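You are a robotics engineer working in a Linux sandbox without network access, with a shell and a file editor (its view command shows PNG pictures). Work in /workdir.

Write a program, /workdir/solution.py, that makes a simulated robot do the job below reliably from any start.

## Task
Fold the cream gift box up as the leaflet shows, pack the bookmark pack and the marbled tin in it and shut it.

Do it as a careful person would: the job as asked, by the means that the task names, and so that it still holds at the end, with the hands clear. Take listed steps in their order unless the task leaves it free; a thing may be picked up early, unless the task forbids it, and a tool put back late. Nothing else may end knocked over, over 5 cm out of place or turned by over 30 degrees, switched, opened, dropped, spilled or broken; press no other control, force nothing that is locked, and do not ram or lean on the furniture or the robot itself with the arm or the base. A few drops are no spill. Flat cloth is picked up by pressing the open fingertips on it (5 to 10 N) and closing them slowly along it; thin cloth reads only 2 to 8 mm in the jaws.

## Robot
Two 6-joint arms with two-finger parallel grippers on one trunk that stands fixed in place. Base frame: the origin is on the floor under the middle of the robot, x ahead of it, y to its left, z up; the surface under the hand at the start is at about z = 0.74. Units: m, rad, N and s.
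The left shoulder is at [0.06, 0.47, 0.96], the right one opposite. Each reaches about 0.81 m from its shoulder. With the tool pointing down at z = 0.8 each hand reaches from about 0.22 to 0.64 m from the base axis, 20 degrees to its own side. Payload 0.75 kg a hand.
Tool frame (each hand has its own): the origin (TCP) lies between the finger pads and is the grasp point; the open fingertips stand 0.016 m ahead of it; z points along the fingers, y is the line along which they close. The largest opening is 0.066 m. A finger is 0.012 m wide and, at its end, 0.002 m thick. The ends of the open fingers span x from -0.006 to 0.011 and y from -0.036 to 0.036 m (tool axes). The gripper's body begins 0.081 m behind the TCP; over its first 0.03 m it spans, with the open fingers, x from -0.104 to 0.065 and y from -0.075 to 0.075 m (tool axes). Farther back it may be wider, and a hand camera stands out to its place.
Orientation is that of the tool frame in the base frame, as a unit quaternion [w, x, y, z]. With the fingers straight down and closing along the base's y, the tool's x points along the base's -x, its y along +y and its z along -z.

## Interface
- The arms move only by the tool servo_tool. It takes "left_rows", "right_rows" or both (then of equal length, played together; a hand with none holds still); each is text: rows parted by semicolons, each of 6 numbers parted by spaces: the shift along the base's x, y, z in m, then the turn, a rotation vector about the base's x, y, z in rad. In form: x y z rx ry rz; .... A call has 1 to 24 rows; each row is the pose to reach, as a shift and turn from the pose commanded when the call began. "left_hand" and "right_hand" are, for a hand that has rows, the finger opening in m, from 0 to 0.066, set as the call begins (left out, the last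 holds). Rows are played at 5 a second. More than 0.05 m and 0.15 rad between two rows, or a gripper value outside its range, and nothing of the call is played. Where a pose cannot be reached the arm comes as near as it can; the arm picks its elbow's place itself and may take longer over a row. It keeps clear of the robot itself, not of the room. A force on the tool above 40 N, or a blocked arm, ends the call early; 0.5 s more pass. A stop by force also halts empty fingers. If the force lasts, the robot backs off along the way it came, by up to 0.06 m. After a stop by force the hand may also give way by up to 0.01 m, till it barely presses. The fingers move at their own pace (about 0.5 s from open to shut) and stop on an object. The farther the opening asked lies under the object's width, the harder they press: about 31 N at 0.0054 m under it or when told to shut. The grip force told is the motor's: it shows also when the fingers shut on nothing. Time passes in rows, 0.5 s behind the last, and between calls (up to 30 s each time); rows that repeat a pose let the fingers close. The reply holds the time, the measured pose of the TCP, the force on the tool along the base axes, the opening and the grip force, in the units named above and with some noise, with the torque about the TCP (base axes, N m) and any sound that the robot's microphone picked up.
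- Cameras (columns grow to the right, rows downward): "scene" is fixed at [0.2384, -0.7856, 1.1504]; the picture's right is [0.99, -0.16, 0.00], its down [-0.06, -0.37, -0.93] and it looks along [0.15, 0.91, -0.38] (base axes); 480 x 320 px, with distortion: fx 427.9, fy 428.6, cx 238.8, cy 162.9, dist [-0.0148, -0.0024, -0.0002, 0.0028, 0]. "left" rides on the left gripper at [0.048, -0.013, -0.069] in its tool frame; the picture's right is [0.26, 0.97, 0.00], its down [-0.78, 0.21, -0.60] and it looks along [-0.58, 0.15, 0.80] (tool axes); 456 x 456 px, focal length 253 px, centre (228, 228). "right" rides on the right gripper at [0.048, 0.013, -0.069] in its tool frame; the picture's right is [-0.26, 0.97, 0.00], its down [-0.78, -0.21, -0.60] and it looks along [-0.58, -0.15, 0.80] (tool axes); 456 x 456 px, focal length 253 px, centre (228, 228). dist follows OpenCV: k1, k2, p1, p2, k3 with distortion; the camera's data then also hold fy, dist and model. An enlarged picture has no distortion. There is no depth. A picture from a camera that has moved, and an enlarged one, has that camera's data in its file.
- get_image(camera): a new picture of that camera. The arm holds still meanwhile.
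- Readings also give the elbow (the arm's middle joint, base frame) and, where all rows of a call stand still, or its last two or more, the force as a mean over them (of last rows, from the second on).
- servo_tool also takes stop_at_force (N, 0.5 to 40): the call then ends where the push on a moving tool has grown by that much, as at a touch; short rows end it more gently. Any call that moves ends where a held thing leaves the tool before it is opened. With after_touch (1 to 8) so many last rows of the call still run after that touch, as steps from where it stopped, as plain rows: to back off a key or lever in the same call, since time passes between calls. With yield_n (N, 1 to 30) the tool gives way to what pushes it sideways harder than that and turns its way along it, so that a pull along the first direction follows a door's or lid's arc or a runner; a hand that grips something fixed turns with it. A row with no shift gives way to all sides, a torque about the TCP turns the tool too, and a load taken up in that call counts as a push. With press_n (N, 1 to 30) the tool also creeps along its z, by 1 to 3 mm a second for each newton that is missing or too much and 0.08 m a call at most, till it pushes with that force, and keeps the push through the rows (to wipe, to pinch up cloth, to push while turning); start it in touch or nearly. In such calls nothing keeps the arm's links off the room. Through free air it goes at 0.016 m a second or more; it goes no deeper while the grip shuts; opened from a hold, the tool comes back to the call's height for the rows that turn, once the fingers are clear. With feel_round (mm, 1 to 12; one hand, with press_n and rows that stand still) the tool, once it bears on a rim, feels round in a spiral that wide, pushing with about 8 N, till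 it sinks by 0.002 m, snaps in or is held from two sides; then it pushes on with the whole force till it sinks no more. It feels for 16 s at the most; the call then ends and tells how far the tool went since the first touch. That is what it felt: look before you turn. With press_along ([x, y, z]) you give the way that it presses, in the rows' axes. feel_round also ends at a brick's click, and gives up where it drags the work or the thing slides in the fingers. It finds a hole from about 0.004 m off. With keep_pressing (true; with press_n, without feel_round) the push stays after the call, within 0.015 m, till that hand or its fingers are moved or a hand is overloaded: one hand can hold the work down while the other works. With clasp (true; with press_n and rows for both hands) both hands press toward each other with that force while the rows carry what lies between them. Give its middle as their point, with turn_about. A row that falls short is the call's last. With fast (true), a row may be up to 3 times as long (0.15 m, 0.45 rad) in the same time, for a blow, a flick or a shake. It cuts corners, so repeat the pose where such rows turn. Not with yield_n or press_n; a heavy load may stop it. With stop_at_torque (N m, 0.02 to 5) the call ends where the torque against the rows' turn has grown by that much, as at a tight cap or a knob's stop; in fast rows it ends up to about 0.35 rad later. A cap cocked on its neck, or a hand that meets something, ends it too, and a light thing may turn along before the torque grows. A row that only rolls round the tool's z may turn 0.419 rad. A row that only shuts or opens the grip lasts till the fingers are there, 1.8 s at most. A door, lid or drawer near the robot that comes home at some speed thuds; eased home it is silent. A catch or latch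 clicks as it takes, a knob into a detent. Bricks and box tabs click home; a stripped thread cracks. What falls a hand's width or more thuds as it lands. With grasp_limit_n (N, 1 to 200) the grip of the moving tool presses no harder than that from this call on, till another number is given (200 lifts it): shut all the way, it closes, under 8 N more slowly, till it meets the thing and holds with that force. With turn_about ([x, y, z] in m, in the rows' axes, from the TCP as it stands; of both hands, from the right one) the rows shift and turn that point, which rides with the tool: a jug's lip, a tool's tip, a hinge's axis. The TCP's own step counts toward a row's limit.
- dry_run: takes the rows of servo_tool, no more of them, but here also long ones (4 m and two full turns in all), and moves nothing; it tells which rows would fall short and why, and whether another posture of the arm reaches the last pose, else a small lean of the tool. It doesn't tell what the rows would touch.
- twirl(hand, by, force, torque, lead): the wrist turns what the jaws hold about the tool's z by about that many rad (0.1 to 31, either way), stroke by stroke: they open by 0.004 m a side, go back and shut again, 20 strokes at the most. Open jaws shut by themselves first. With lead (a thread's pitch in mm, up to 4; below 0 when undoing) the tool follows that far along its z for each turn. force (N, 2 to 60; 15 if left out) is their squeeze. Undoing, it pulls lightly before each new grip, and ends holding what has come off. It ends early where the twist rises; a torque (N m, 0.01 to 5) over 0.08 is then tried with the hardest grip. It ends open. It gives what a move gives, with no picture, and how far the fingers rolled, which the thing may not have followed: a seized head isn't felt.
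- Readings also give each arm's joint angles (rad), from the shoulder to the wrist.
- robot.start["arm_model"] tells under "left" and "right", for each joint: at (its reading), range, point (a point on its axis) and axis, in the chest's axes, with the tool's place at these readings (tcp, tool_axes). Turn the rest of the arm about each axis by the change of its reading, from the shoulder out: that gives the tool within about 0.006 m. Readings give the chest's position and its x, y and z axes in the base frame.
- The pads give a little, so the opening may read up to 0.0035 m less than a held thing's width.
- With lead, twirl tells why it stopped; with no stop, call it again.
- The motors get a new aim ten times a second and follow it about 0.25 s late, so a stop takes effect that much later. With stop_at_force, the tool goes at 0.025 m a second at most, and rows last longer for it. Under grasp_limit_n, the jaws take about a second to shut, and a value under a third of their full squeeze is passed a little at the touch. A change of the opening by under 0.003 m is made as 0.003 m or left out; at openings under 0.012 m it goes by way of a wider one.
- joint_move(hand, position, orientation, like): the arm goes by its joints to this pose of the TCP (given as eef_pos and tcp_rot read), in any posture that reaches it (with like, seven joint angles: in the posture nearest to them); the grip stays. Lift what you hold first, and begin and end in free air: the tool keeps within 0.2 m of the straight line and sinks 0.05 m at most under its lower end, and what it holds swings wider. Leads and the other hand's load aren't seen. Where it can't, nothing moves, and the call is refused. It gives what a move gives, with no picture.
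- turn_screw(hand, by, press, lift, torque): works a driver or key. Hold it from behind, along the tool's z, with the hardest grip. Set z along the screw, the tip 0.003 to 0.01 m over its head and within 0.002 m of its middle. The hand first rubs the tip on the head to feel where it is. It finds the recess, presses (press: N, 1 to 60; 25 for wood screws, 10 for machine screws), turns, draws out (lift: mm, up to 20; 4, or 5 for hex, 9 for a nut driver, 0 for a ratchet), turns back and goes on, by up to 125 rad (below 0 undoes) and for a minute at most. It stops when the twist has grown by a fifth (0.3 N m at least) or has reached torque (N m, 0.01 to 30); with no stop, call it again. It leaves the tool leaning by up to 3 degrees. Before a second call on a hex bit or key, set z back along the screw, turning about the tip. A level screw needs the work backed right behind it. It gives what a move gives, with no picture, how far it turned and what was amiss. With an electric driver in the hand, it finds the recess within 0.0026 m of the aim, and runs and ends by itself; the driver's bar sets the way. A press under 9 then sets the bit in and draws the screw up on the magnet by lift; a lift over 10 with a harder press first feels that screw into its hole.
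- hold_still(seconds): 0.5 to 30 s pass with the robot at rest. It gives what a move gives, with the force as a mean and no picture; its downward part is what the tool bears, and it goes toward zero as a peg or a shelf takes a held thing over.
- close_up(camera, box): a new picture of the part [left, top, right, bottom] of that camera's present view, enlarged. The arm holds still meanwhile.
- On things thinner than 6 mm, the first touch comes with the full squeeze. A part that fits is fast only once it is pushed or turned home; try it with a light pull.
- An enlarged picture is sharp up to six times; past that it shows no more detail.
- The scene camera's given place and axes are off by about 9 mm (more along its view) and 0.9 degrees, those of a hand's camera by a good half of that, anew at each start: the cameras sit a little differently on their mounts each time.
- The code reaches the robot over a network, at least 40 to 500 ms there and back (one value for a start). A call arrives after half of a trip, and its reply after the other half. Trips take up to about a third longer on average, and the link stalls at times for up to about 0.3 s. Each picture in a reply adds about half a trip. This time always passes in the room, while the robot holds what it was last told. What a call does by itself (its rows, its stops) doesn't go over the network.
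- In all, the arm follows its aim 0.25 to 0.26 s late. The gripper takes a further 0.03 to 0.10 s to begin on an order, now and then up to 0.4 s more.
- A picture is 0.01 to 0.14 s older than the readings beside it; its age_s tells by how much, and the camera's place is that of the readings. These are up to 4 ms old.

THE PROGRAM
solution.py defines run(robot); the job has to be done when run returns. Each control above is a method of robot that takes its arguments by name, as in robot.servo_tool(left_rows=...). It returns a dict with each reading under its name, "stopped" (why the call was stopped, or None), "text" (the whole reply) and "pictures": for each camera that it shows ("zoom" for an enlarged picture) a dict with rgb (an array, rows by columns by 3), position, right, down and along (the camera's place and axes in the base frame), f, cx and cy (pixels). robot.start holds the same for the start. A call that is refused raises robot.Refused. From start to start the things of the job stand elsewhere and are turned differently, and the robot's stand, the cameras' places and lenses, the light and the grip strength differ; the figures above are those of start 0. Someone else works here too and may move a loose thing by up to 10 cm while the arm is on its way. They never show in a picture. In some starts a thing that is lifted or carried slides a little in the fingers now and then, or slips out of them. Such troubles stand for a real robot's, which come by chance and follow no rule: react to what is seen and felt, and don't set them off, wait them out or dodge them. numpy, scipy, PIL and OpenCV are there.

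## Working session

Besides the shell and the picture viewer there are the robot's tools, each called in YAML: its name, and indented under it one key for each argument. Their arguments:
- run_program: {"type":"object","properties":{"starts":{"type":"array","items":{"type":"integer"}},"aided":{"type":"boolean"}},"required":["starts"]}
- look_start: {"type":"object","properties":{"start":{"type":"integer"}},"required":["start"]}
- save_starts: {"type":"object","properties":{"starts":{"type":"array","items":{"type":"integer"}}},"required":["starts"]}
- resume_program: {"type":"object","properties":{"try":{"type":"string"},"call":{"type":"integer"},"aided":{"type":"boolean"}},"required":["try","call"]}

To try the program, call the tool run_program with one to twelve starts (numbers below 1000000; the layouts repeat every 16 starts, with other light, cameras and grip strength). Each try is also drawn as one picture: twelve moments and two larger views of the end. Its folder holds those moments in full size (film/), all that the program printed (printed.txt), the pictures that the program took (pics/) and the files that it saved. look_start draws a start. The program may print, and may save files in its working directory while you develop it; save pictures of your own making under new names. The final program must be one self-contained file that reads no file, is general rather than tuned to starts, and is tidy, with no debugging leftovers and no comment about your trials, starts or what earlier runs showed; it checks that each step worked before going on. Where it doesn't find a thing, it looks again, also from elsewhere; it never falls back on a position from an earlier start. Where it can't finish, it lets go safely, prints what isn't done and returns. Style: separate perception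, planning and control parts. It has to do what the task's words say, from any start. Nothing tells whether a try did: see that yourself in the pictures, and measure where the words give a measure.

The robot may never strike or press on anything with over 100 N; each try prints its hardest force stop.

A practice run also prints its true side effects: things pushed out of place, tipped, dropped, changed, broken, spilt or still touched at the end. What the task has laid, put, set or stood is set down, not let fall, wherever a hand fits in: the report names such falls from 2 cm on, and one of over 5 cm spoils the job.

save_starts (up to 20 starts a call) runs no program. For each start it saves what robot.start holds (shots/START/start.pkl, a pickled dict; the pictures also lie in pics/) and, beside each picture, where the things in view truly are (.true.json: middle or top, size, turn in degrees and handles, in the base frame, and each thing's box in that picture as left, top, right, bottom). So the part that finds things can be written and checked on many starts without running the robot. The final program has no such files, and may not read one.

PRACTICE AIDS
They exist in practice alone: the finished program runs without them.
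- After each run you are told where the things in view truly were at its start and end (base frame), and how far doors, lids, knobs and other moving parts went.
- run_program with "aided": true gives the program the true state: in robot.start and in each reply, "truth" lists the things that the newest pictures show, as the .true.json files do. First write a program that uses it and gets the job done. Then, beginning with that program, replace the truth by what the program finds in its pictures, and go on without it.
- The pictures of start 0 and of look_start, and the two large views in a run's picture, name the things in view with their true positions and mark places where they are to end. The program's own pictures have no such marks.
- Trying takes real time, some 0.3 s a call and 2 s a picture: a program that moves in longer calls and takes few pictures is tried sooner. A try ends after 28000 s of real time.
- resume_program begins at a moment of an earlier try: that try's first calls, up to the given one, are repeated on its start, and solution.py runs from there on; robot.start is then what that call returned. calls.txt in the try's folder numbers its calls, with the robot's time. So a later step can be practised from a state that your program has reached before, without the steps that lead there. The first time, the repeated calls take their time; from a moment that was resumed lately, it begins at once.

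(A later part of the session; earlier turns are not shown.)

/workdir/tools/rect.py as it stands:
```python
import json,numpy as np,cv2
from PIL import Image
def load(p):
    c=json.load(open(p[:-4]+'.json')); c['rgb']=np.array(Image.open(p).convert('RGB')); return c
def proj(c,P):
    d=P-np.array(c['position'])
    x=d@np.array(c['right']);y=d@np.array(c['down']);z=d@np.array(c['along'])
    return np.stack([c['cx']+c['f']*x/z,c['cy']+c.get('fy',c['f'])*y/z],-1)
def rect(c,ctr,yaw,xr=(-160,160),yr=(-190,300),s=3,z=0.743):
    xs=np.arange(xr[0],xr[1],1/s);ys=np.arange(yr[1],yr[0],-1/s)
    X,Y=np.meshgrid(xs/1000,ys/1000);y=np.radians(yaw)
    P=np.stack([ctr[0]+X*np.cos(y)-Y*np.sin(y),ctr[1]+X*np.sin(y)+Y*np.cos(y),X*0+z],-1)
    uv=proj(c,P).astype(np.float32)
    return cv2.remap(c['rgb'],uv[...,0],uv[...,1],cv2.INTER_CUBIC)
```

```bash
cd /workdir; for f in e14 e15 e15_lock e16 e25 e27; do echo "#### $f"; cat dev/$f.py; done; cat tmp/lib.py tools/mk.sh; ls runs | tail -20
```

```text
#### e14
def run(robot):
    b=restore(robot,'036_start12',61); b.call('get_image',camera='scene')
    try:
        frame(b); lift(b,'left',.03)
        drag(b,'left',(0,140),(0.40,0.16),0,lean_tool(b,'left',(1,0),(0,15))); frame(b)
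        for st in range(3):
            th=b.T['wall top']['now']+b.T['inner wall']['now']; a=min(61-47.3*np.cos(th*D),24)
            claw2(b,'left',(0,-117),(0,-1),47.3,th,a,42 if th>4 else 32,None,N=13,F=15,name='inner')
            if b.T['wall top']['now']+b.T['inner wall']['now']>22: break
        lift(b,'left',.03)
        drag(b,'left',(0,140),(0.39,0.01),0,lean_tool(b,'left',(1,0),(0,15))); frame(b)
        go(b,left=tip(W(b,0,160,110),lean_tool(b,'left',(1,0),(0,15))))
        hold2(b,'right',(0,-90),-35,-1)
        ear2(b,'left',-1,1,-1,peak=155,name='lbe')
        ear2(b,'left',1,1,-1,(0,15),peak=155,name='rbe')
        lift(b,'right'); frame(b)
        go(b,right=tip(W(b,0,-200,130),lean_tool(b,'right',(-1,0),(0,-10))),left=tip(W(b,0,180,100),lean_tool(b,'left',(1,0),(0,20))))
        hold2(b,'left',(0,100),35,1)
        ear2(b,'right',-1,-1,1,name='lfe',peak=135)
        ear2(b,'right',1,-1,1,(-8,-20),name='rfe',peak=135)
        lift(b,'left',.05); go(b,right=tip(W(b,0,-200,100),lean_tool(b,'right',(0,1),(0,-30))))
        drag(b,'left',(0,140),(0.39,0.06),0,lean_tool(b,'left',(1,0),(0,15))); frame(b)
        hold2(b,'left',(0,5),38,1,12); say(b,'hold','left')
        strip2(b,'right','left',pics=True)
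    finally: b.save()
#### e15
def run(robot):
    b=restore(robot,'038_start12',146); b.call('get_image',camera='scene'); h='right'; x=0; g='left'
    try:
        frame(b); ew=b.Y@np.array([0,1.,0]); k=b.Y@np.array([1.,0,0])
        snd=lambda: [print('   ',l) for l in b.last['text'].split('\n') if not l.startswith(('left','right','chest','time','stops'))][:3]
        R=lambda t: rv(k*t*D)@down(ew)
        I=lambda p,t,w,F=(0,0): tip(W(b,x,*p),R(t),w/2000,F=b.Y@np.array([0,-F[0],F[1]]))
        fl=np.array([-np.sin(20*D),np.cos(20*D)]); nf=np.array([fl[1],-fl[0]]); off=np.zeros(3)
        push=lambda a: chain(a,14+a/15,10,44)-fl*12-nf*3 if a<44 else chain(a,14+a/15,10,32,3.4)
        e=lead(b,h,[I(push(a),40,44,(1.5,0)) for a in np.linspace(28,68,6)],off,hands={h:.044},step=.016); say(b,'up68 %s'%e,h)
        e=lead(b,h,[I(push(a),40,44,(1.5,0)) for a in (78,88)],off,step=.012); say(b,'up88 %s'%e,h)
        e=lead(b,h,[I(chain(88,a,14,32,3.4),40-a/5,44,(1.5,1)) for a in (30,42)],off,step=.012); say(b,'over1 %s'%e,h)
        e=lead(b,h,[I(chain(86,56,17,32,3),27,44,(1,3)),I(chain(84,70,20,33,2.5),22,44,(0,4))],off,step=.012); say(b,'over2 %s'%e,h)
        q,Rl=b.a[g].goal[:2]
        b.move(**{g:[(q+Z*.006,Rl),(q+Z*.06+ew*.03,Rl),(q+Z*.08+ew*.09,Rl)]}); say(b,' free',h)
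        e=lead(b,h,[I(chain(85,82,22,33,2),12,44,(0,4))],off,step=.008,astep=.1); say(b,'e10 %s'%e,h)
        e=lead(b,h,[I(chain(86,90,30,33),0,39,(0,4))],off,hands={h:.039},step=.008,astep=.1); say(b,'e30 %s'%e,h)
        e=lead(b,h,[I(chain(89,92,58,33),-3,27,(0,3))],off,hands={h:.027},step=.008,astep=.1); say(b,'e60 %s'%e,h)
        b.move(right=I((-58.5,17)+off[1:]*1e3,-3,9.5,(0,3)),hands={h:0.0},hold=5,step=.005); say(b,'pinch',h); snd()
        for t in (5,-5):
            b.move(right=I((-58.5,17)+off[1:]*1e3,t,9.5,(0,5)),hold=1,astep=.06); say(b,'roll',h); snd()
        b.move(right=I((-58.5,17),0,9.5),hands={h:0.024},hold=3); say(b,'open',h); snd()
    finally: b.save()
#### e15_lock
def run(robot):
    b=restore(robot,'038_start12',146); b.call('get_image',camera='scene'); h='right'; x=0; g='left'
    try:
        frame(b); ew=b.Y@np.array([0,1.,0]); k=b.Y@np.array([1.,0,0])
        snd=lambda: [print('   ',l) for l in b.last['text'].split('\n') if not l.startswith(('left','right','chest','time','stops'))][:3]
        R=lambda t: rv(k*t*D)@down(ew)
        I=lambda p,t,w,F=(0,0): tip(W(b,x,*p),R(t),w/2000,F=b.Y@np.array([0,-F[0],F[1]]))
        fl=np.array([-np.sin(20*D),np.cos(20*D)]); nf=np.array([fl[1],-fl[0]]); off=np.zeros(3)
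        push=lambda a: chain(a,14+a/15,10,44)-fl*12-nf*3 if a<44 else chain(a,14+a/15,10,32,3.4)
        e=lead(b,h,[I(push(a),40,44,(1.5,0)) for a in np.linspace(28,68,6)],off,hands={h:.044},step=.016); say(b,'up68 %s'%e,h)
        e=lead(b,h,[I(push(a),40,44,(1.5,0)) for a in (78,88)],off,step=.012); say(b,'up88 %s'%e,h)
        e=lead(b,h,[I(chain(88,a,14,32,3.4),40-a/5,44,(1.5,1)) for a in (30,42)],off,step=.012); say(b,'over1 %s'%e,h)
        e=lead(b,h,[I(chain(86,56,17,32,3),27,44,(1,3)),I(chain(84,70,20,33,2.5),22,44,(0,4))],off,step=.012); say(b,'over2 %s'%e,h)
        q,Rl=b.a[g].goal[:2]
        b.move(**{g:[(q+Z*.006,Rl),(q+Z*.06+ew*.03,Rl),(q+Z*.08+ew*.09,Rl)]}); say(b,' free',h)
        e=lead(b,h,[I(chain(85,82,22,33,2),12,44,(0,4))],off,step=.008,astep=.1); say(b,'e10 %s'%e,h)
        e=lead(b,h,[I(chain(86,90,30,33),0,39,(0,4))],off,hands={h:.039},step=.008,astep=.1); say(b,'e30 %s'%e,h)
        e=lead(b,h,[I(chain(89,92,58,33),-3,27,(0,3))],off,hands={h:.027},step=.008,astep=.1); say(b,'e60 %s'%e,h)
        b.move(right=I((-58.5,17)+off[1:]*1e3,-3,9.5,(0,3)),hands={h:0.0},hold=5,step=.005); say(b,'pinch',h); snd()
        for t in (5,-5):
            b.move(right=I((-58.5,17)+off[1:]*1e3,t,9.5,(0,5)),hold=1,astep=.06); say(b,'roll',h); snd()
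        b.move(right=I((-58.5,17),0,9.5),hands={h:0.024},hold=3); say(b,'open',h); snd()
    finally: b.save()
#### e16
def run(robot):
    b=restore(robot,'042_start12',159); b.call('get_image',camera='scene'); h='right'
    try:
        lift(b,h,.07); frame(b)
        R=lean_tool(b,h,(-1,0),(0,-10))
        go(b,right=tip(W(b,0,-62,65),R),hands={h:0.06})
        b.move(right=[tip(W(b,0,-62,55),R),tip(W(b,0,-62,51),R,F=Z*10)],hold=3,step=.005); say(b,'seat',h); snd(b)
        b.move(right=[tip(W(b,0,-62,50),R,F=Z*20)],hold=3,step=.005); say(b,'seat',h); snd(b)
        b.call('hold_still',seconds=5); say(b,'held',h); snd(b)
        lift(b,h); say(b,'up',h); park(b,h)
        drag(b,'left',(0,160),(0.41,0.02),0,lean_tool(b,'left',(1,0),(0,15)))
        for nm,H,e in (('left lid wing',(-87,185),(-1,0)),('right lid wing',(87,185),(1,0)),('lid flap',(0,236.5),(0,1))):
            for st in range(4):
                th=b.T[nm]['now']; last=th>(15 if 'wing' in nm else 15); a=min(60-39*np.cos(th*D),32 if last else 24); w='wing' in nm and last
                claw2(b,'left',H,e,39,th,a,46 if last else 38,None,N=12,over=22 if w else 0,hold=3 if w else 0,name=nm)
                if last: break
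        park(b,'left')
        pickplace(b,'right','bookmark pack',(-28,-15),(0,1))
        pickplace(b,'right','marbled tin',(53,-5),(0,1))
    finally: b.save()
#### e25
def run(robot):
    b=restore(robot,'044_start12',211); b.call('get_image',camera='scene'); h='left'; g='right'
    try:
        claw4(b,h,(0,236.5),(0,1),39,b.T['lid flap']['now'],24,46,N=12,name='flap')
        for nm,H,e in (('left lid wing',(-87,185),(-1,0)),('right lid wing',(87,185),(1,0))):
            claw4(b,h,H,e,39,b.T[nm]['now'],33,46,N=16,over=22,hold=2,name=nm)
        frame(b); Rr=lean_tool(b,g,(-1,0),(0,-35))
        go(b,right=tip(W(b,0,-58,80),Rr),hands={g:.06})
        b.move(right=[tip(W(b,0,-58,58),Rr)],free=True,step=.01); b.move(right=[tip(W(b,0,-58,52),Rr),tip(W(b,0,-58,52),Rr,F=Z*12)],hold=1)
        ear3(b,h,-1,1,-1,b.T['left back ear']['now'],name='lbe',peak=166)
        ear3(b,h,1,1,-1,b.T['right back ear']['now'],(0,15),name='rbe',peak=166)
        frame(b); go(b,left=tip(W(b,-87,200,110),lean_tool(b,h,(1,0),(0,0)))); lift(b,g,.05); hold2(b,g,(0,4),-30,1,12)
        frame(b); bw,l=b.T['back wall']['now'],b.T['lid']['now']
        u=lambda a: np.array([np.cos(a*D),np.sin(a*D)])
        G=lambda bw,l,f=0,z=0: tip(W(b,-87,*(lidpt(bw,l,92,22)+[0,z])),lean_tool(b,h,(1,0),(0,min(0,62-bw-l)*.6)),F=b.Y@np.r_[0,f*u(bw+l-80)])
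        go(b,left=G(bw,l,z=40),hands={h:.03}); b.move(left=G(bw,l),free=True,step=.015)
        b.move(left=G(bw,l),hands={h:0},hold=5,grasp_limit_n=12); say(b,'pinch',h)
        off=np.zeros(3)
        e=lead(b,h,[G(x,l+x/5,1) for x in np.linspace(bw,40,7)[1:]],off); say(b,'p40 %s'%e,h)
        e=lead(b,h,[G(x,l+8,1) for x in np.linspace(40,80,7)[1:]],off,hold=10); say(b,'p80 %s'%e,h)
        e=lead(b,h,[G(80-38*x,l+8-6*x,1-x) for x in np.linspace(0,1,7)[1:]],off); say(b,'back %s'%e,h)
        p,Rl=b.a[h].goal[:2]; b.move(left=[(p,Rl)]*2+[(p+Z*.05,Rl)],hands={h:.02},grasp_limit_n=200); say(b,'rest',h)
        lift(b,g,.07); frame(b); bw,l=b.T['back wall']['now'],b.T['lid']['now']
        R=lambda t: lean_tool(b,h,(0,1),(0,t))
        def A(bw,l,s,t=42,f=0,back=0):
            be=bw+l; K=lidpt(bw,l,124.3,-1.4); a=max(be,110-t)
            p=K-(124.3-s)*u(a)+2*u(a-90)+[back,0]
            return tip(W(b,0,*p),R(t),-.032,F=b.Y@np.r_[0,f*u(be-90)])
        Rr=lean_tool(b,g,(0,1),(0,-50)); p=A(bw,l,85,back=25)
        go(b,right=tip(W(b,0,-56,80),Rr),left=(p[0]+Z*.09,p[1]),hands={g:0,h:.064})
        b.move(right=[tip(W(b,0,-56,55),Rr)],left=p,free=True,step=.015); say(b,'above',g)
        b.move(right=[tip(W(b,0,-56,49),Rr),tip(W(b,0,-56,49),Rr,F=Z*4),tip(W(b,0,-56,49),Rr,F=Z*13)],hold=1); say(b,'top',g)
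        off[:]=0
        e=lead(b,h,[A(bw,l,85,back=5)]+[A(bw+(82-bw)*x,l+(22-l)*x,85+3*x,f=1.2*x) for x in np.linspace(0,1,8)],off); say(b,'p82 %s'%e,h)
        e=lead(b,h,[A(82+8*min(1,3*x),22+28*x,88-36*x,42-7*x,f=1.5+1.5*x) for x in np.linspace(0,1,8)[1:]],off); say(b,'l50 %s'%e,h)
        e=lead(b,h,[A(90,50+12*x,52+4*x,35,f=3) for x in np.linspace(0,1,4)[1:]],off); say(b,'l62 %s'%e,h); say(b,'R',g)
        shot(b,'scene',W(b,0,-10,60),0.13,'62')
    finally: b.save()
#### e27
def run(robot):
    b=restore(robot,'053_start12',280); b.call('get_image',camera='scene'); h='left'; g='right'
    try:
        frame(b); u=lambda a: np.array([np.cos(a*D),np.sin(a*D)])
        A=lambda l,s,f=0,fy=0: tip(W(b,0,*lidpt(90,l,s,-3.4)),lean_tool(b,h,(0,1),(0,35)),-.032,F=b.Y@np.r_[0,f*u(l)+[fy,0]])
        Rr=lambda t: lean_tool(b,g,(0,1),(0,-t))
        P=lambda y,z,t: tip(W(b,0,y,z),Rr(t))
        def Fl(l,f,r=27,out=3.4,F=0):
            a=90+l+f; return tip(W(b,0,*(lidpt(90,l,122.9)+r*u(a)+out*u(a-90))),Rr(40),F=b.Y@np.r_[0,F*u(a-90)])
        b.move(right=[P(-55,52,50),P(-55,57,50)],hold=1); say(b,'R up',g)
        b.move(right=[P(-100,62,50),P(-110,120,45),Fl(62,47,out=16)]); say(b,'R over',g); say(b,'L',h)
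        frame(b)
        off=np.zeros(3); l=b.T['lid']['now']
        e=lead(b,g,[Fl(l,f,F=(f-47)/14) for f in (47,57,67,77)],off); say(b,'f77 %s'%e,g); say(b,'L',h)
        o2=np.zeros(3)
        def both(st,tag,**k):
            gr=[Fl(l,f,F=(f-47)/14) for l,f,s in st]; gl=[A(l,s,3.5) for l,f,s in st]
            e=lead(b,g,gr,off,left=[(x[0]+o2,)+x[1:] for x in gl],**k); e2=gl[-1][0]+gl[-1][1]@TIP-b.a[h].tip(); o2[:]+=.8*e2
            say(b,tag+' %s'%e,g); say(b,'L %s'%np.round(b.Y.T@e2*1e3,1),h)
        both([(62,87,55),(64,97,55),(66,102,55)],'f102')
        both([(68,103,55),(70,104,55),(72,104,55)],'l72')
        both([(74,102,55),(76,100,55)],'l76')
        shot(b,'scene',W(b,0,-30,60),0.1,'76')
        b.move(right=[P(-75,62,40),P(-110,80,40)]); say(b,'out',g)
        e=lead(b,h,[A(l,55,5) for l in (80,84,88,91)],o2); say(b,'home %s'%e,h)
        shot(b,'scene',W(b,0,-30,60),0.1,'home')
    finally: b.save()
import sys,pickle,glob,time,json
for _f in sorted(glob.glob('/workdir/src/[a-z]_*.py')): exec(compile(open(_f).read(),_f,'exec'))
sys.path.insert(0,'/workdir/tools'); from mont import mont
np.set_printoptions(precision=2,suppress=True,linewidth=200)
def qmat(q): return Rotation.from_quat([q[1],q[2],q[3],q[0]]).as_matrix()
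def draw(rgb,thing,values,camera,hidden=None,others=(),scale=1):
    im=(255*(rgb/255.)**.75).astype(np.uint8)
    if hidden is not None: im[hidden>0,2]=np.minimum(255,im[hidden>0,2].astype(int)+60)
    im=cv2.resize(im,None,fx=scale,fy=scale,interpolation=cv2.INTER_CUBIC)
    e=Edges(thing,values,camera,1.5,others)
    for u in e.pixels: cv2.circle(im,tuple(np.clip((u+.5)*scale*4-2,-9999,9999).astype(int).tolist()),4,(255,0,0),-1,cv2.LINE_AA,2)
    return im
def truths(s):
    T={}
    for c in ('scene','left','right'):
        d=json.load(open(f'/workdir/shots/{s}/pics/000_{c}.true.json')); d=d if isinstance(d,list) else d['things']
        for t in d: T[t['name']]=t
    return T
#!/bin/bash
cd /workdir; cat dev/ctl1.py dev/prim.py "$@" > solution.py; python3 -m py_compile solution.py
038_start12
039_start12
040_start12
041_start12
042_start12
043_start12
044_start12
045_start12
046_start12
047_start12
048_start12
049_start12
050_start12
051_start12
052_start12
053_start12
054_start12
055_start12
056_start12
057_start12
```

```bash
cd /workdir; python3 - <<'E'
import pickle,json
s=pickle.load(open('shots/12/start.pkl','rb'))
print([k for k in s]); print(s['text'][:1500])
print({k:(v if k!='rgb' else v.shape) for k,v in s['pictures']['left'].items()})
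d=json.load(open('shots/12/pics/000_scene.true.json'))
d=d if isinstance(d,list) else d['things']
for t in d[:30]: print(t)
E
cat tmp/c1.py | head -60; cat tools/mont.py
```

```text
['stopped', 'text', 'time', 'left_eef_pos', 'left_tcp_rot', 'left_ft_force', 'left_wrist_torque', 'left_width', 'left_finger_force', 'left_joint angles', 'left_elbow', 'right_eef_pos', 'right_tcp_rot', 'right_ft_force', 'right_wrist_torque', 'right_width', 'right_finger_force', 'right_joint angles', 'right_elbow', 'chest position', 'chest axes', 'pictures', 'arm_model']
time: 0.0
left_eef_pos: [0.3432, 0.0796, 1.0252]
left_tcp_rot: [-0.005, 0.003, 1.0, 0.007]
left_ft_force: [-0.1, -0.3, 0.3]
left_wrist_torque: [-0.01, 0.01, 0.04]
left_width: 0.0659
left_finger_force: 0.2
left_joint angles: [0.942, 0.459, 0.0, 1.037, 0.0, 1.663, 0.937]
left_elbow: [0.17, 0.3191, 1.2032]
right_eef_pos: [0.4707, -0.3227, 0.9864]
right_tcp_rot: [-0.007, -0.001, 1.0, -0.003]
right_ft_force: [-0.2, -0.4, -0.3]
right_wrist_torque: [0.04, -0.01, -0.01]
right_width: 0.0659
right_finger_force: 0.1
right_joint angles: [0.344, 0.291, 0.0, 1.428, 0.0, 1.44, 0.342]
right_elbow: [0.1948, -0.4219, 1.23]
chest position: [-0.0002, -0.0, 0.9602]
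chest axes: [[1.0, -0.0004, 0.0], [0.0004, 1.0, 0.0], [0.0, 0.0, 1.0]]
{'position': array([0.2962, 0.0664, 1.095 ]), 'right': array([-0.2508,  0.9679,  0.0161]), 'down': array([0.7829, 0.193 , 0.5915]), 'along': array([ 0.5693,  0.1609, -0.8062]), 'f': 252.7, 'cx': 228.0, 'cy': 228.0, 'age_s': 0.044, 'rgb': (456, 456, 3)}
{'name': 'cream gift box', 'centre': [0.387, 0.029, 0.741], 'size': [0.183, 0.133, 0.003], 'yaw': 2.0, 'tilt': 0, 'foot_top_z': [0.74, 0.743], 'box': [155, 161, 239, 253]}
{'name': 'bookmark pack', 'centre': [0.295, -0.261, 0.749], 'size': [0.042, 0.1, 0.018], 'yaw': -161.0, 'tilt': 0, 'foot_top_z': [0.74, 0.758], 'box': [303, 167, 346, 209]}
{'name': 'cream gift box inside', 'top': [0.387, 0.031, 0.743], 'size': [0.156, 0.096], 'yaw': 2.0}
{'name': 'marbled tin', 'centre': [0.39, -0.251, 0.75], 'size': [0.051, 0.051, 0.02], 'yaw': 44.0, 'tilt': 0, 'foot_top_z': [0.74, 0.76], 'box': [291, 145, 312, 167]}
{'name': 'cream gift box back wall', 'centre': [0.384, 0.119, 0.741], 'moves': 'turns', 'axis': [1.0, 0.03, 0.0], 'pivot': [0.385, 0.095, 0.741], 'now': -0.0, 'shut_open': [90.0, 0.0], 'box': [138, 184, 185, 263]}
{'name': 'cream gift box left back ear', 'centre': [0.269, 0.115, 0.741], 'handles': [[0.278, 0.135, 0.741]], 'moves': 'turns', 'axis': [1.0, 0.03, 0.0], 'pivot': [0.269, 0.089, 0.741], 'now': 0.0, 'shut_open': [90.0, 0.0], 'box': [165, 254, 194, 278]}
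{'name': 'cream gift box left side', 'centre': [0.272, 0.026, 0.741], 'moves': 'turns', 'axis': [-0.03, 1.0, 0.0], 'pivot': [0.295, 0.026, 0.741], 'now': 0.0, 'shut_open': [90.0, 0.0], 'box': [186, 227, 247, 271]}
{'name': 'cream gift box lid', 'centre': [0.382, 0.204, 0.741], 'moves': 'turns', 'axis': [1.0, 0.03, 0.0], 'pivot': [0.383, 0.142, 0.741], 'now': -0.0, 'shut_open': [90.0, 0.0], 'box': [88, 198, 165, 287]}
{'name': 'cream gift box left lid wing', 'centre': [0.277, 0.204, 0.741], 'handles': [[0.263, 0.214, 0.741]], 'moves': 'turns', 'axis': [-0.03, 1.0, 0.0], 'pivot': [0.295, 0.202, 0.741], 'now': 0.0, 'shut_open': [90.0, 0.0], 'box': [115, 262, 163, 298]}
{'name': 'cream gift box front wall', 'centre': [0.389, -0.061, 0.741], 'moves': 'turns', 'axis': [-1.0, -0.03, 0.0], 'pivot': [0.389, -0.038, 0.741], 'now': -0.0, 'shut_open': [90.0, 0.0], 'box': [206, 153, 258, 227]}
{'name': 'cream gift box right back ear', 'centre': [0.499, 0.122, 0.741], 'handles': [[0.494, 0.142, 0.741]], 'moves': 'turns', 'axis': [1.0, 0.03, 0.0], 'pivot': [0.501, 0.095, 0.741], 'now': 0.0, 'shut_open': [90.0, 0.0], 'box': [132, 176, 155, 190]}
{'name': 'cream gift box left front ear', 'centre': [0.274, -0.067, 0.741], 'handles': [[0.285, -0.089, 0.741]], 'moves': 'turns', 'axis': [-1.0, -0.03, 0.0], 'pivot': [0.273, -0.038, 0.741], 'now': -0.0, 'shut_open': [90.0, 0.0], 'box': [238, 217, 268, 245]}
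{'name': 'cream gift box right side', 'centre': [0.502, 0.032, 0.741], 'moves': 'turns', 'axis': [0.03, -1.0, 0.0], 'pivot': [0.478, 0.031, 0.741], 'now': 0.0, 'shut_open': [90.0, 0.0], 'box': [153, 146, 204, 184]}
{'name': 'cream gift box inner wall', 'centre': [0.391, -0.115, 0.741], 'handles': [[0.391, -0.13, 0.741]], 'moves': 'turns', 'axis': [-1.0, -0.03, 0.0], 'pivot': [0.39, -0.091, 0.741], 'now': 0.0, 'shut_open': [90.0, 0.0], 'box': [226, 146, 275, 216]}
{'name': 'cream gift box wall top', 'centre': [0.39, -0.088, 0.741], 'moves': 'turns', 'axis': [-1.0, -0.03, 0.0], 'pivot': [0.39, -0.085, 0.741], 'now': -0.0, 'shut_open': [90.0, 0.0], 'box': [223, 153, 259, 217]}
{'name': 'cream gift box right lid wing', 'centre': [0.486, 0.21, 0.741], 'handles': [[0.499, 0.221, 0.741]], 'moves': 'turns', 'axis': [0.03, -1.0, 0.0], 'pivot': [0.469, 0.207, 0.741], 'now': 0.0, 'shut_open': [90.0, 0.0], 'box': [90, 197, 126, 215]}
import sys; sys.path.insert(0,'tools')
from rect import *; from mont import mont
ims=[]
for s in (0,2,4,5,9,11,12,14):
    c=load(f'shots/{s}/pics/000_right.png'); d=json.load(open(f'shots/{s}/pics/000_right.true.json')); d=d if isinstance(d,list) else d['things']
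    for t in d:
        if t['name'] in('marbled tin','bookmark pack'): ims.append(rect(c,t['centre'],t['yaw'],(-80,80),(-80,80),1.5,0.758))
mont(ims,'tmp/m.png',6,1)
import sys
from PIL import Image, ImageDraw
def mont(paths,out,cols=4,scale=1.0,labels=None):
    ims=[Image.open(p).convert('RGB') if isinstance(p,str) else Image.fromarray(p) for p in paths]
    ims=[i.resize((int(i.width*scale),int(i.height*scale)),Image.LANCZOS) for i in ims]
    w=max(i.width for i in ims);h=max(i.height for i in ims)
    rows=(len(ims)+cols-1)//cols
    M=Image.new('RGB',(w*cols,h*rows))
    d=ImageDraw.Draw(M)
    for k,i in enumerate(ims):
        M.paste(i,((k%cols)*w,(k//cols)*h))
        t=labels[k] if labels else (paths[k][-24:] if isinstance(paths[k],str) else str(k))
        d.text(((k%cols)*w+3,(k//cols)*h+3),t,fill=(255,255,0))
    M.save(out)
if __name__=='__main__':
    mont(sys.argv[4:],sys.argv[1],int(sys.argv[2]),float(sys.argv[3]))
```

View /workdir/start0/pics/000_scene.png

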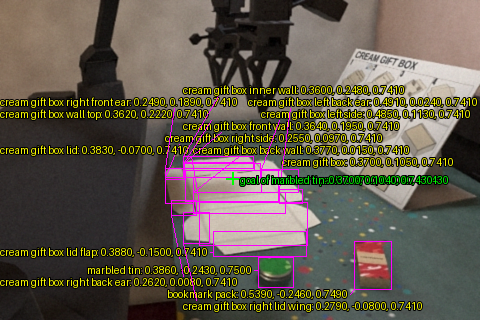

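```bash
cd /workdir; cat dev/e12.py; for r in 036 038; do echo "## $r"; cut -c1-150 runs/${r}_start12/printed.txt | head -70; done
```

```text
def run(robot):
    b=restore(robot,'033_start12',257); b.call('get_image',camera='scene'); h='right'; x=0
    try:
        lift(b,'left',.03); frame(b)
        drag(b,'left',(0,150),(0.39,0.03),0,lean_tool(b,'left',(1,0),(0,15))); frame(b)
        for nm,H,e in (('right lid wing',(87,175),(1,0)),):
            for st in range(3):
                th=b.T[nm]['now']; a=min(60-39*np.cos(th*D),32 if th>25 else 24); last=th>25
                claw2(b,'left',H,e,39,th,a,46 if last else 42,None,N=12,over=22 if last else 0,hold=4 if last else 0,name=nm)
                if last: break
        frame(b); ew=b.Y@np.array([0,1.,0]); k=b.Y@np.array([1.,0,0])
        R=lambda t: rv(k*t*D)@down(ew)
        O=lambda y,z,t,w,F=(0,0): tip(W(b,x,y,z),R(t),-w/2000,F=b.Y@np.array([0,F[0],F[1]]))
        go(b,right=O(-78,60,0,50),hands={h:0.05})
        b.move(right=O(-78,7,0,50),free=True); say(b,' low',h)
        b.move(**{h:O(-68,7,0,14)},hands={h:0.0},hold=5,grasp_limit_n=200); say(b,' pinch',h)
        hold_on(b,'left',(0,95),lean_tool(b,'left',(1,0),(0,35)),12); say(b,'hold','left')
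        for t in (8,-4,8,-4):
            b.move(**{h:O(-68,7,t,12,(0,-4))},hold=1,astep=.06); say(b,' roll',h)
        b.move(**{h:O(-68,7,0,12)},hold=3,astep=.1); say(b,' back',h)
        b.move(**{h:[O(-68,10,0,10)]*2+[O(-68,80,0,10)]},hands={h:0.04}); say(b,' open',h)
    finally: b.save()
    print(b.errs)
## 036
8 drag [ 37.9 200.1  71.8] [-27.9 202.3  72. ] w65.9 F0  | d [-0.7 47.5] -0.5 t0
12 right side close [141.   15.6  -0.8] [80.2 15.9  1.6] w60.8 F10  | d [ 2.9 -0.4] 0.1 t0
13   roll [117.   15.7  22.2] [84.9 15.8  3. ] w37.4 F0 rs=17 | d [1.2 0.3] 0.4 t0
14   open [133.5  14.8  59.2] [80.5 14.9 59.4] w53.0 F0  | d [-4.7  3. ] -0.1 t0
18 right side close [135.8  16.3   1. ] [77.3 16.8  1.6] w58.5 F10  | d [ 0.3 -0. ] 0.0 t0
19   roll [113.9  15.5  35.8] [77.2 15.4  3.6] w48.8 F6 rs=72 | d [ 0.3 -0. ] 0.0 t0
20   open [141.7  16.   60.4] [77.  16.3 60.7] w64.7 F0 rs=33 | d [-5.7  2.1] 0.0 t0
24 right side close [125.6  14.5   1. ] [69.4 14.8  1.7] w56.2 F7 rs=39 | d [ 0.1 -0. ] 0.1 t0
25   roll [89.4 13.6 23.9] [69.  13.5  3.5] w28.9 F0 rs=115 | d [ 0.3 -0. ] 0.2 t0
26   over [78.4 17.5 11.7] [77.  17.5 10.2] w2.0 F20 rbe=-3 rfe=-3 rs=137 | d [-2.5  1.8] 0.2 t0
27   held [78.3 17.5 11.5] [76.9 17.5 10.1] w2.0 F21  | d [-2.5  1.8] 0.2 t0
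28   open [121.9  16.8  60.2] [72.  16.9 60.5] w49.9 F0 rbe=-1 rfe=-1 rs=80 | d [-4.9  2.6] -0.2 t0
STOP None ["left hand out of reach, approached as far as the arm can: row 2 (row 2: the arm would meet the robot's body; short by 0.003 m and 0.0 rad)
STOP None ["left hand out of reach, approached as far as the arm can: row 1 (row 1: the arm would meet the robot's body; short by 0.03 m and 0.052 rad
32 left side close [-85.4   1.1   9.6] [-141.5    1.4    7.3] w56.2 F0  | d [-0.   0.1] -0.0 t0
33   roll [-94.8   6.5   2.9] [-115.9    6.7   16.3] w25.0 F0  | d [-2.1  1.2] -0.2 t0
STOP stopped in row 2 (left hand): the force on the tool passed its limit at 40 N (the readings are from after the stop); the commanded pose is now th
34   open [-98.1   6.4   4.8] [-128.8    6.5   25.7] w37.1 F0  | d [-2.4 -0.2] -0.8 t0
STOP None ["left hand out of reach, approached as far as the arm can: row 3 (row 3: the arm would meet the robot's body; short by 0.006 m and 0.0 rad)
STOP None ["left hand out of reach, approached as far as the arm can: row 1 (row 1: the arm would meet the robot's body; short by 0.026 m and 0.035 ra
38 left side close [-93.2   3.5   5.5] [-126.2    3.3    4.2] w33.1 F0  | d [9.9 0. ] 1.5 t0
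39   roll [-99.6   6.6   2.4] [-99.6   6.6   2.4] w0.0 F25  | d [7.4 0.7] 1.0 t0
40   open [-79.4   0.7  56.3] [-129.3    0.5   56.5] w49.9 F0  | d [25.8 -5. ] 2.2 t0
44 left side close [-79.5   3.9   1.9] [-137.9    3.7   -0.4] w58.5 F9  | d [ 0.4 -0.7] 0.2 t0
45   roll [-81.9   4.5   3. ] [-126.4    4.4   30.9] w52.6 F4 ls=42 | d [ 0.4 -0.7] 0.2 t0
46   open [-79.8   0.4  58.5] [-145.3    0.2   59. ] w65.5 F0 ls=15 | d [ 2.  -1.2] 0.2 t0
50 left side close [-77.7   4.8   2.1] [-137.     4.7    2.1] w59.3 F9  | d [-0.3 -0. ] -0.1 t0
51   roll [-79.6   5.7   3.3] [-116.1    5.6   36.2] w49.1 F4 ls=69 | d [-0.2 -0. ] -0.1 t0
52   open [-79.6   2.4  57.4] [-144.3    2.5   57.9] w64.7 F0 ls=31 | d [ 3.7 -2.1] 0.4 t0
56 left side close [-73.5   2.1   2.1] [-130.8    2.7    2.1] w57.3 F10  | d [-0.6 -0. ] -0.3 t0
57   roll [-76.7   5.1   3.4] [-97.7   4.9  25.3] w30.4 F1 ls=107 | d [-0.6  0.3] -0.3 t0
58   over [-80.3   6.    2.2] [-85.1   6.    7.3] w7.0 F26 lbe=-10 lfe=-10 ls=140 | d [-0.6 -0. ] -0.3 t0
59   held [-80.3   6.    2.1] [-84.8   5.9   7. ] w6.6 F25 lbe=-17 lfe=-17 ls=142 | d [-0.5 -0.1] -0.4 t0
60   open [-73.4  -0.7  59. ] [-123.7   -0.4   59. ] w50.3 F0 lbe=-2 lfe=-2 ls=82 | d [ 8.5 -6.6] -0.8 t0
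calls 61
[array([ 1.2,  1. , -4.3]), array([-0.3,  1.5, -3. ]), array([-1.9, -1.2,  0.5]), array([ 1.5,  0. , -0.5]), array([-0.8, -1.8,  0.7]), array([-0.4,  
## 038
68 drag [ 33.7 229.9  70.6] [-32.2 232.5  70.8] w65.9 F0 lbe=-2 lfe=-2? ls=81 rs=78 | d [-2.4 70.6] -0.7 t0
72 inner close [  -2.3 -104.6    1.6] [  -2.3 -165.4   -1.1] w60.8 F13  | d [ 0.1 -1. ] -0.1 t0
73   roll [  -2.3 -111.     2.5] [  -2.7 -140.    20. ] w33.9 F0  | d [-0.2  0.6] -0.3 t0
74   open [  -2.2 -104.2   59.6] [  -2.5 -154.1   59.5] w49.9 F0  | d [-2.8  7.1] -0.0 t0
78 inner close [  -1.  -104.4    1.6] [  -1.1 -165.9   -1. ] w61.6 F13  | d [ 0.2 -1.6] -0.1 t0
79   roll [  -1.8 -115.3    2.7] [  -1.9 -127.3    9.9] w14.0 F0  | d [-0.2 -2.2] -0.5 t0
80   open [  -1.8 -103.8   60.6] [  -2.  -153.7   60.7] w49.9 F0 wt=3 | d [-2.9  9.1] -0.6 t0
84 inner close [  -1.7 -104.5    1.6] [  -1.8 -165.    -1. ] w60.5 F17  | d [-0.  -0.7] -0.0 t0
85   roll [  -3.5 -118.6    2. ] [  -3.5 -118.6    2. ] w0.0 F26  | d [-0.7 -3.6] -0.5 t0
86   open [  -1.5 -104.5   59.1] [  -1.6 -154.4   59.1] w49.9 F0  | d [-2.2 12.3] -0.9 t0
92 drag [ 25.8 -19.9  68.5] [-40.1 -20.2  68.7] w65.9 F0  | d [   7.1 -139.9] 0.8 t0
101 lbe fork [-96.7 106.9  27.3] [-92.4 106.8  27.3] w4.3 F1 lbe=1 ls=83 | d [0.  0.4] -0.0 t0
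102   turned [-55.1  39.1  26.5] [-59.1  36.5  26.6] w4.7 F3 lbe=138 ls=84 | d [6.8 2.5] -3.7 t0
103   back [-43.1  74.3  27.4] [-42.5  70.1  27.4] w4.3 F2 lbe=85 | d [7.1 2.1] -3.7 t0
104   open [-56.5  82.7  72.4] [-53.1  57.6  72.2] w25.4 F0 lbe=76 ls=82 | d [7.1 2.1] -3.7 t0
108 rbe fork [ 98.1 105.2  21.6] [ 86.4 105.3  21.7] w11.7 F1 rbe=2 | d [0.  0.2] -0.0 t0
110   turned [69.2 25.6 21.2] [72.  24.2 21.2] w3.1 F32 rbe=152 rs=82 | d [-1.7  1.3] 0.7 t0
111   back [47.4 71.8 19.4] [46.8 68.  19.4] w3.9 F0 rbe=85 | d [-0.1  1.5] 0.3 t0
112   open [56.7 83.5 69.4] [53.1 58.7 69.1] w25.0 F0 rbe=80 rs=80 | d [-0.1  1.5] 0.3 t0
122 lfe fork [ -90.4 -105.8   28.6] [ -99.  -105.9   28.6] w8.6 F0  | d [ 0.5 -0.4] -0.0 t0
123   turned [-66.1 -30.2  28.5] [-63.6 -32.7  28.5] w3.5 F2 lfe=139 ls=87 | d [ 0.5 -0.5] -0.1 t0
124   back [-51.9 -74.5  25.4] [-52.9 -77.4  25.4] w3.1 F1 lfe=71 | d [ 0.5 -0.5] -0.1 t0
125   open [-51.5 -65.4  74.9] [-59.9 -89.4  75.2] w25.4 F0 ls=82 | d [ 0.5 -0.5] -0.1 t0
129 rfe fork [  87.9 -105.    23. ] [  96.5 -105.    23. ] w8.6 F0 rfe=5 | d [ 0.2 -0.1] 0.0 t0
130   turned [ 51.8 -36.4  28.3] [ 48.8 -39.5  28.3] w4.3 F2 rfe=128 | d [-5.3 -4.5] -2.9 t0
STOP stopped in row 3 (right hand): the held thing left the tool; the commanded pose is now the measured one []
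131   back [ 48.5 -42.3  30.8] [ 46.4 -45.6  30.8] w3.9 F2 bw=2 rfe=119 | d [-5.1 -4.5] -2.9 t2
132   open [ 50.8 -66.   69.1] [ 59.  -89.6  69.2] w25.0 F0 bw=-0 rfe=67 | d [-4.8 -4.6] -2.8 t0
140 drag [  4. 176.  69.] [-61.2 166.1  69.5] w65.9 F0  | d [-13.7  24.7] 4.2 t0
143 hold [29.1  2.8  5.9] [-31.    3.3   5.8] w60.1 F0  | d [ 0.4 -0.2] -0.0 t0
146 lift [  -0.1 -159.1   27.6] [  -0.1 -159.1   27.6] w0.0 F20 fw=8 iw=8 wt=13 | d [ 0.3 -0.6] 0.1 t0
148  up [ -1.8 -42.7  84.2] [ -2.  -77.6  54.3] w46.0 F0 fw=87 iw=13 lfe=92 ls=73 rfe=94 rs=70 wt=29 | d [1.5 0.6] 0.4 t0
150  over [  3.  -23.1  59.2] [  3.6 -66.7  42. ] w46.8 F2 fw=91 iw=42 lfe=104 ls=80 rfe=104 rs=80 wt=40 | d [3.8 2.7] 0.9 t0
152  free [  2.9 -21.5  53.5] [  2.6 -65.2  36.7] w46.8 F2 iw=51 ls=81 rs=81 | d [3.5 3.7] 0.9 t0
153  e35 [  2.3 -25.1  48.4] [  2.3 -62.5  47.4] w37.4 F0 iw=71 lfe=101 rfe=101 wt=31 | d [2.8 4. ] 0.9 t0
154  e62 [  0.5 -35.3  21.3] [  0.6 -61.4  20.8] w26.1 F2 fw=89 iw=108 lfe=90 ls=86 rfe=90 rs=86 wt=42 | d [2.3 5.6] 0.4 t0
155  pinch [ -0.2 -55.8  19.4] [ -0.1 -64.   19.3] w8.2 F27 fw=91 iw=122 ls=88 rs=88 wt=58 | d [1.3 3.1] 0.8 t2
[]
157  open [ -1.5 -45.5  75.2] [ -1.3 -84.9  75.6] w39.4 F1 bw=2 fw=82 iw=92 l=2 wt=34 | d [  0.4 -20.8] 0.1 t10
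calls 157
```

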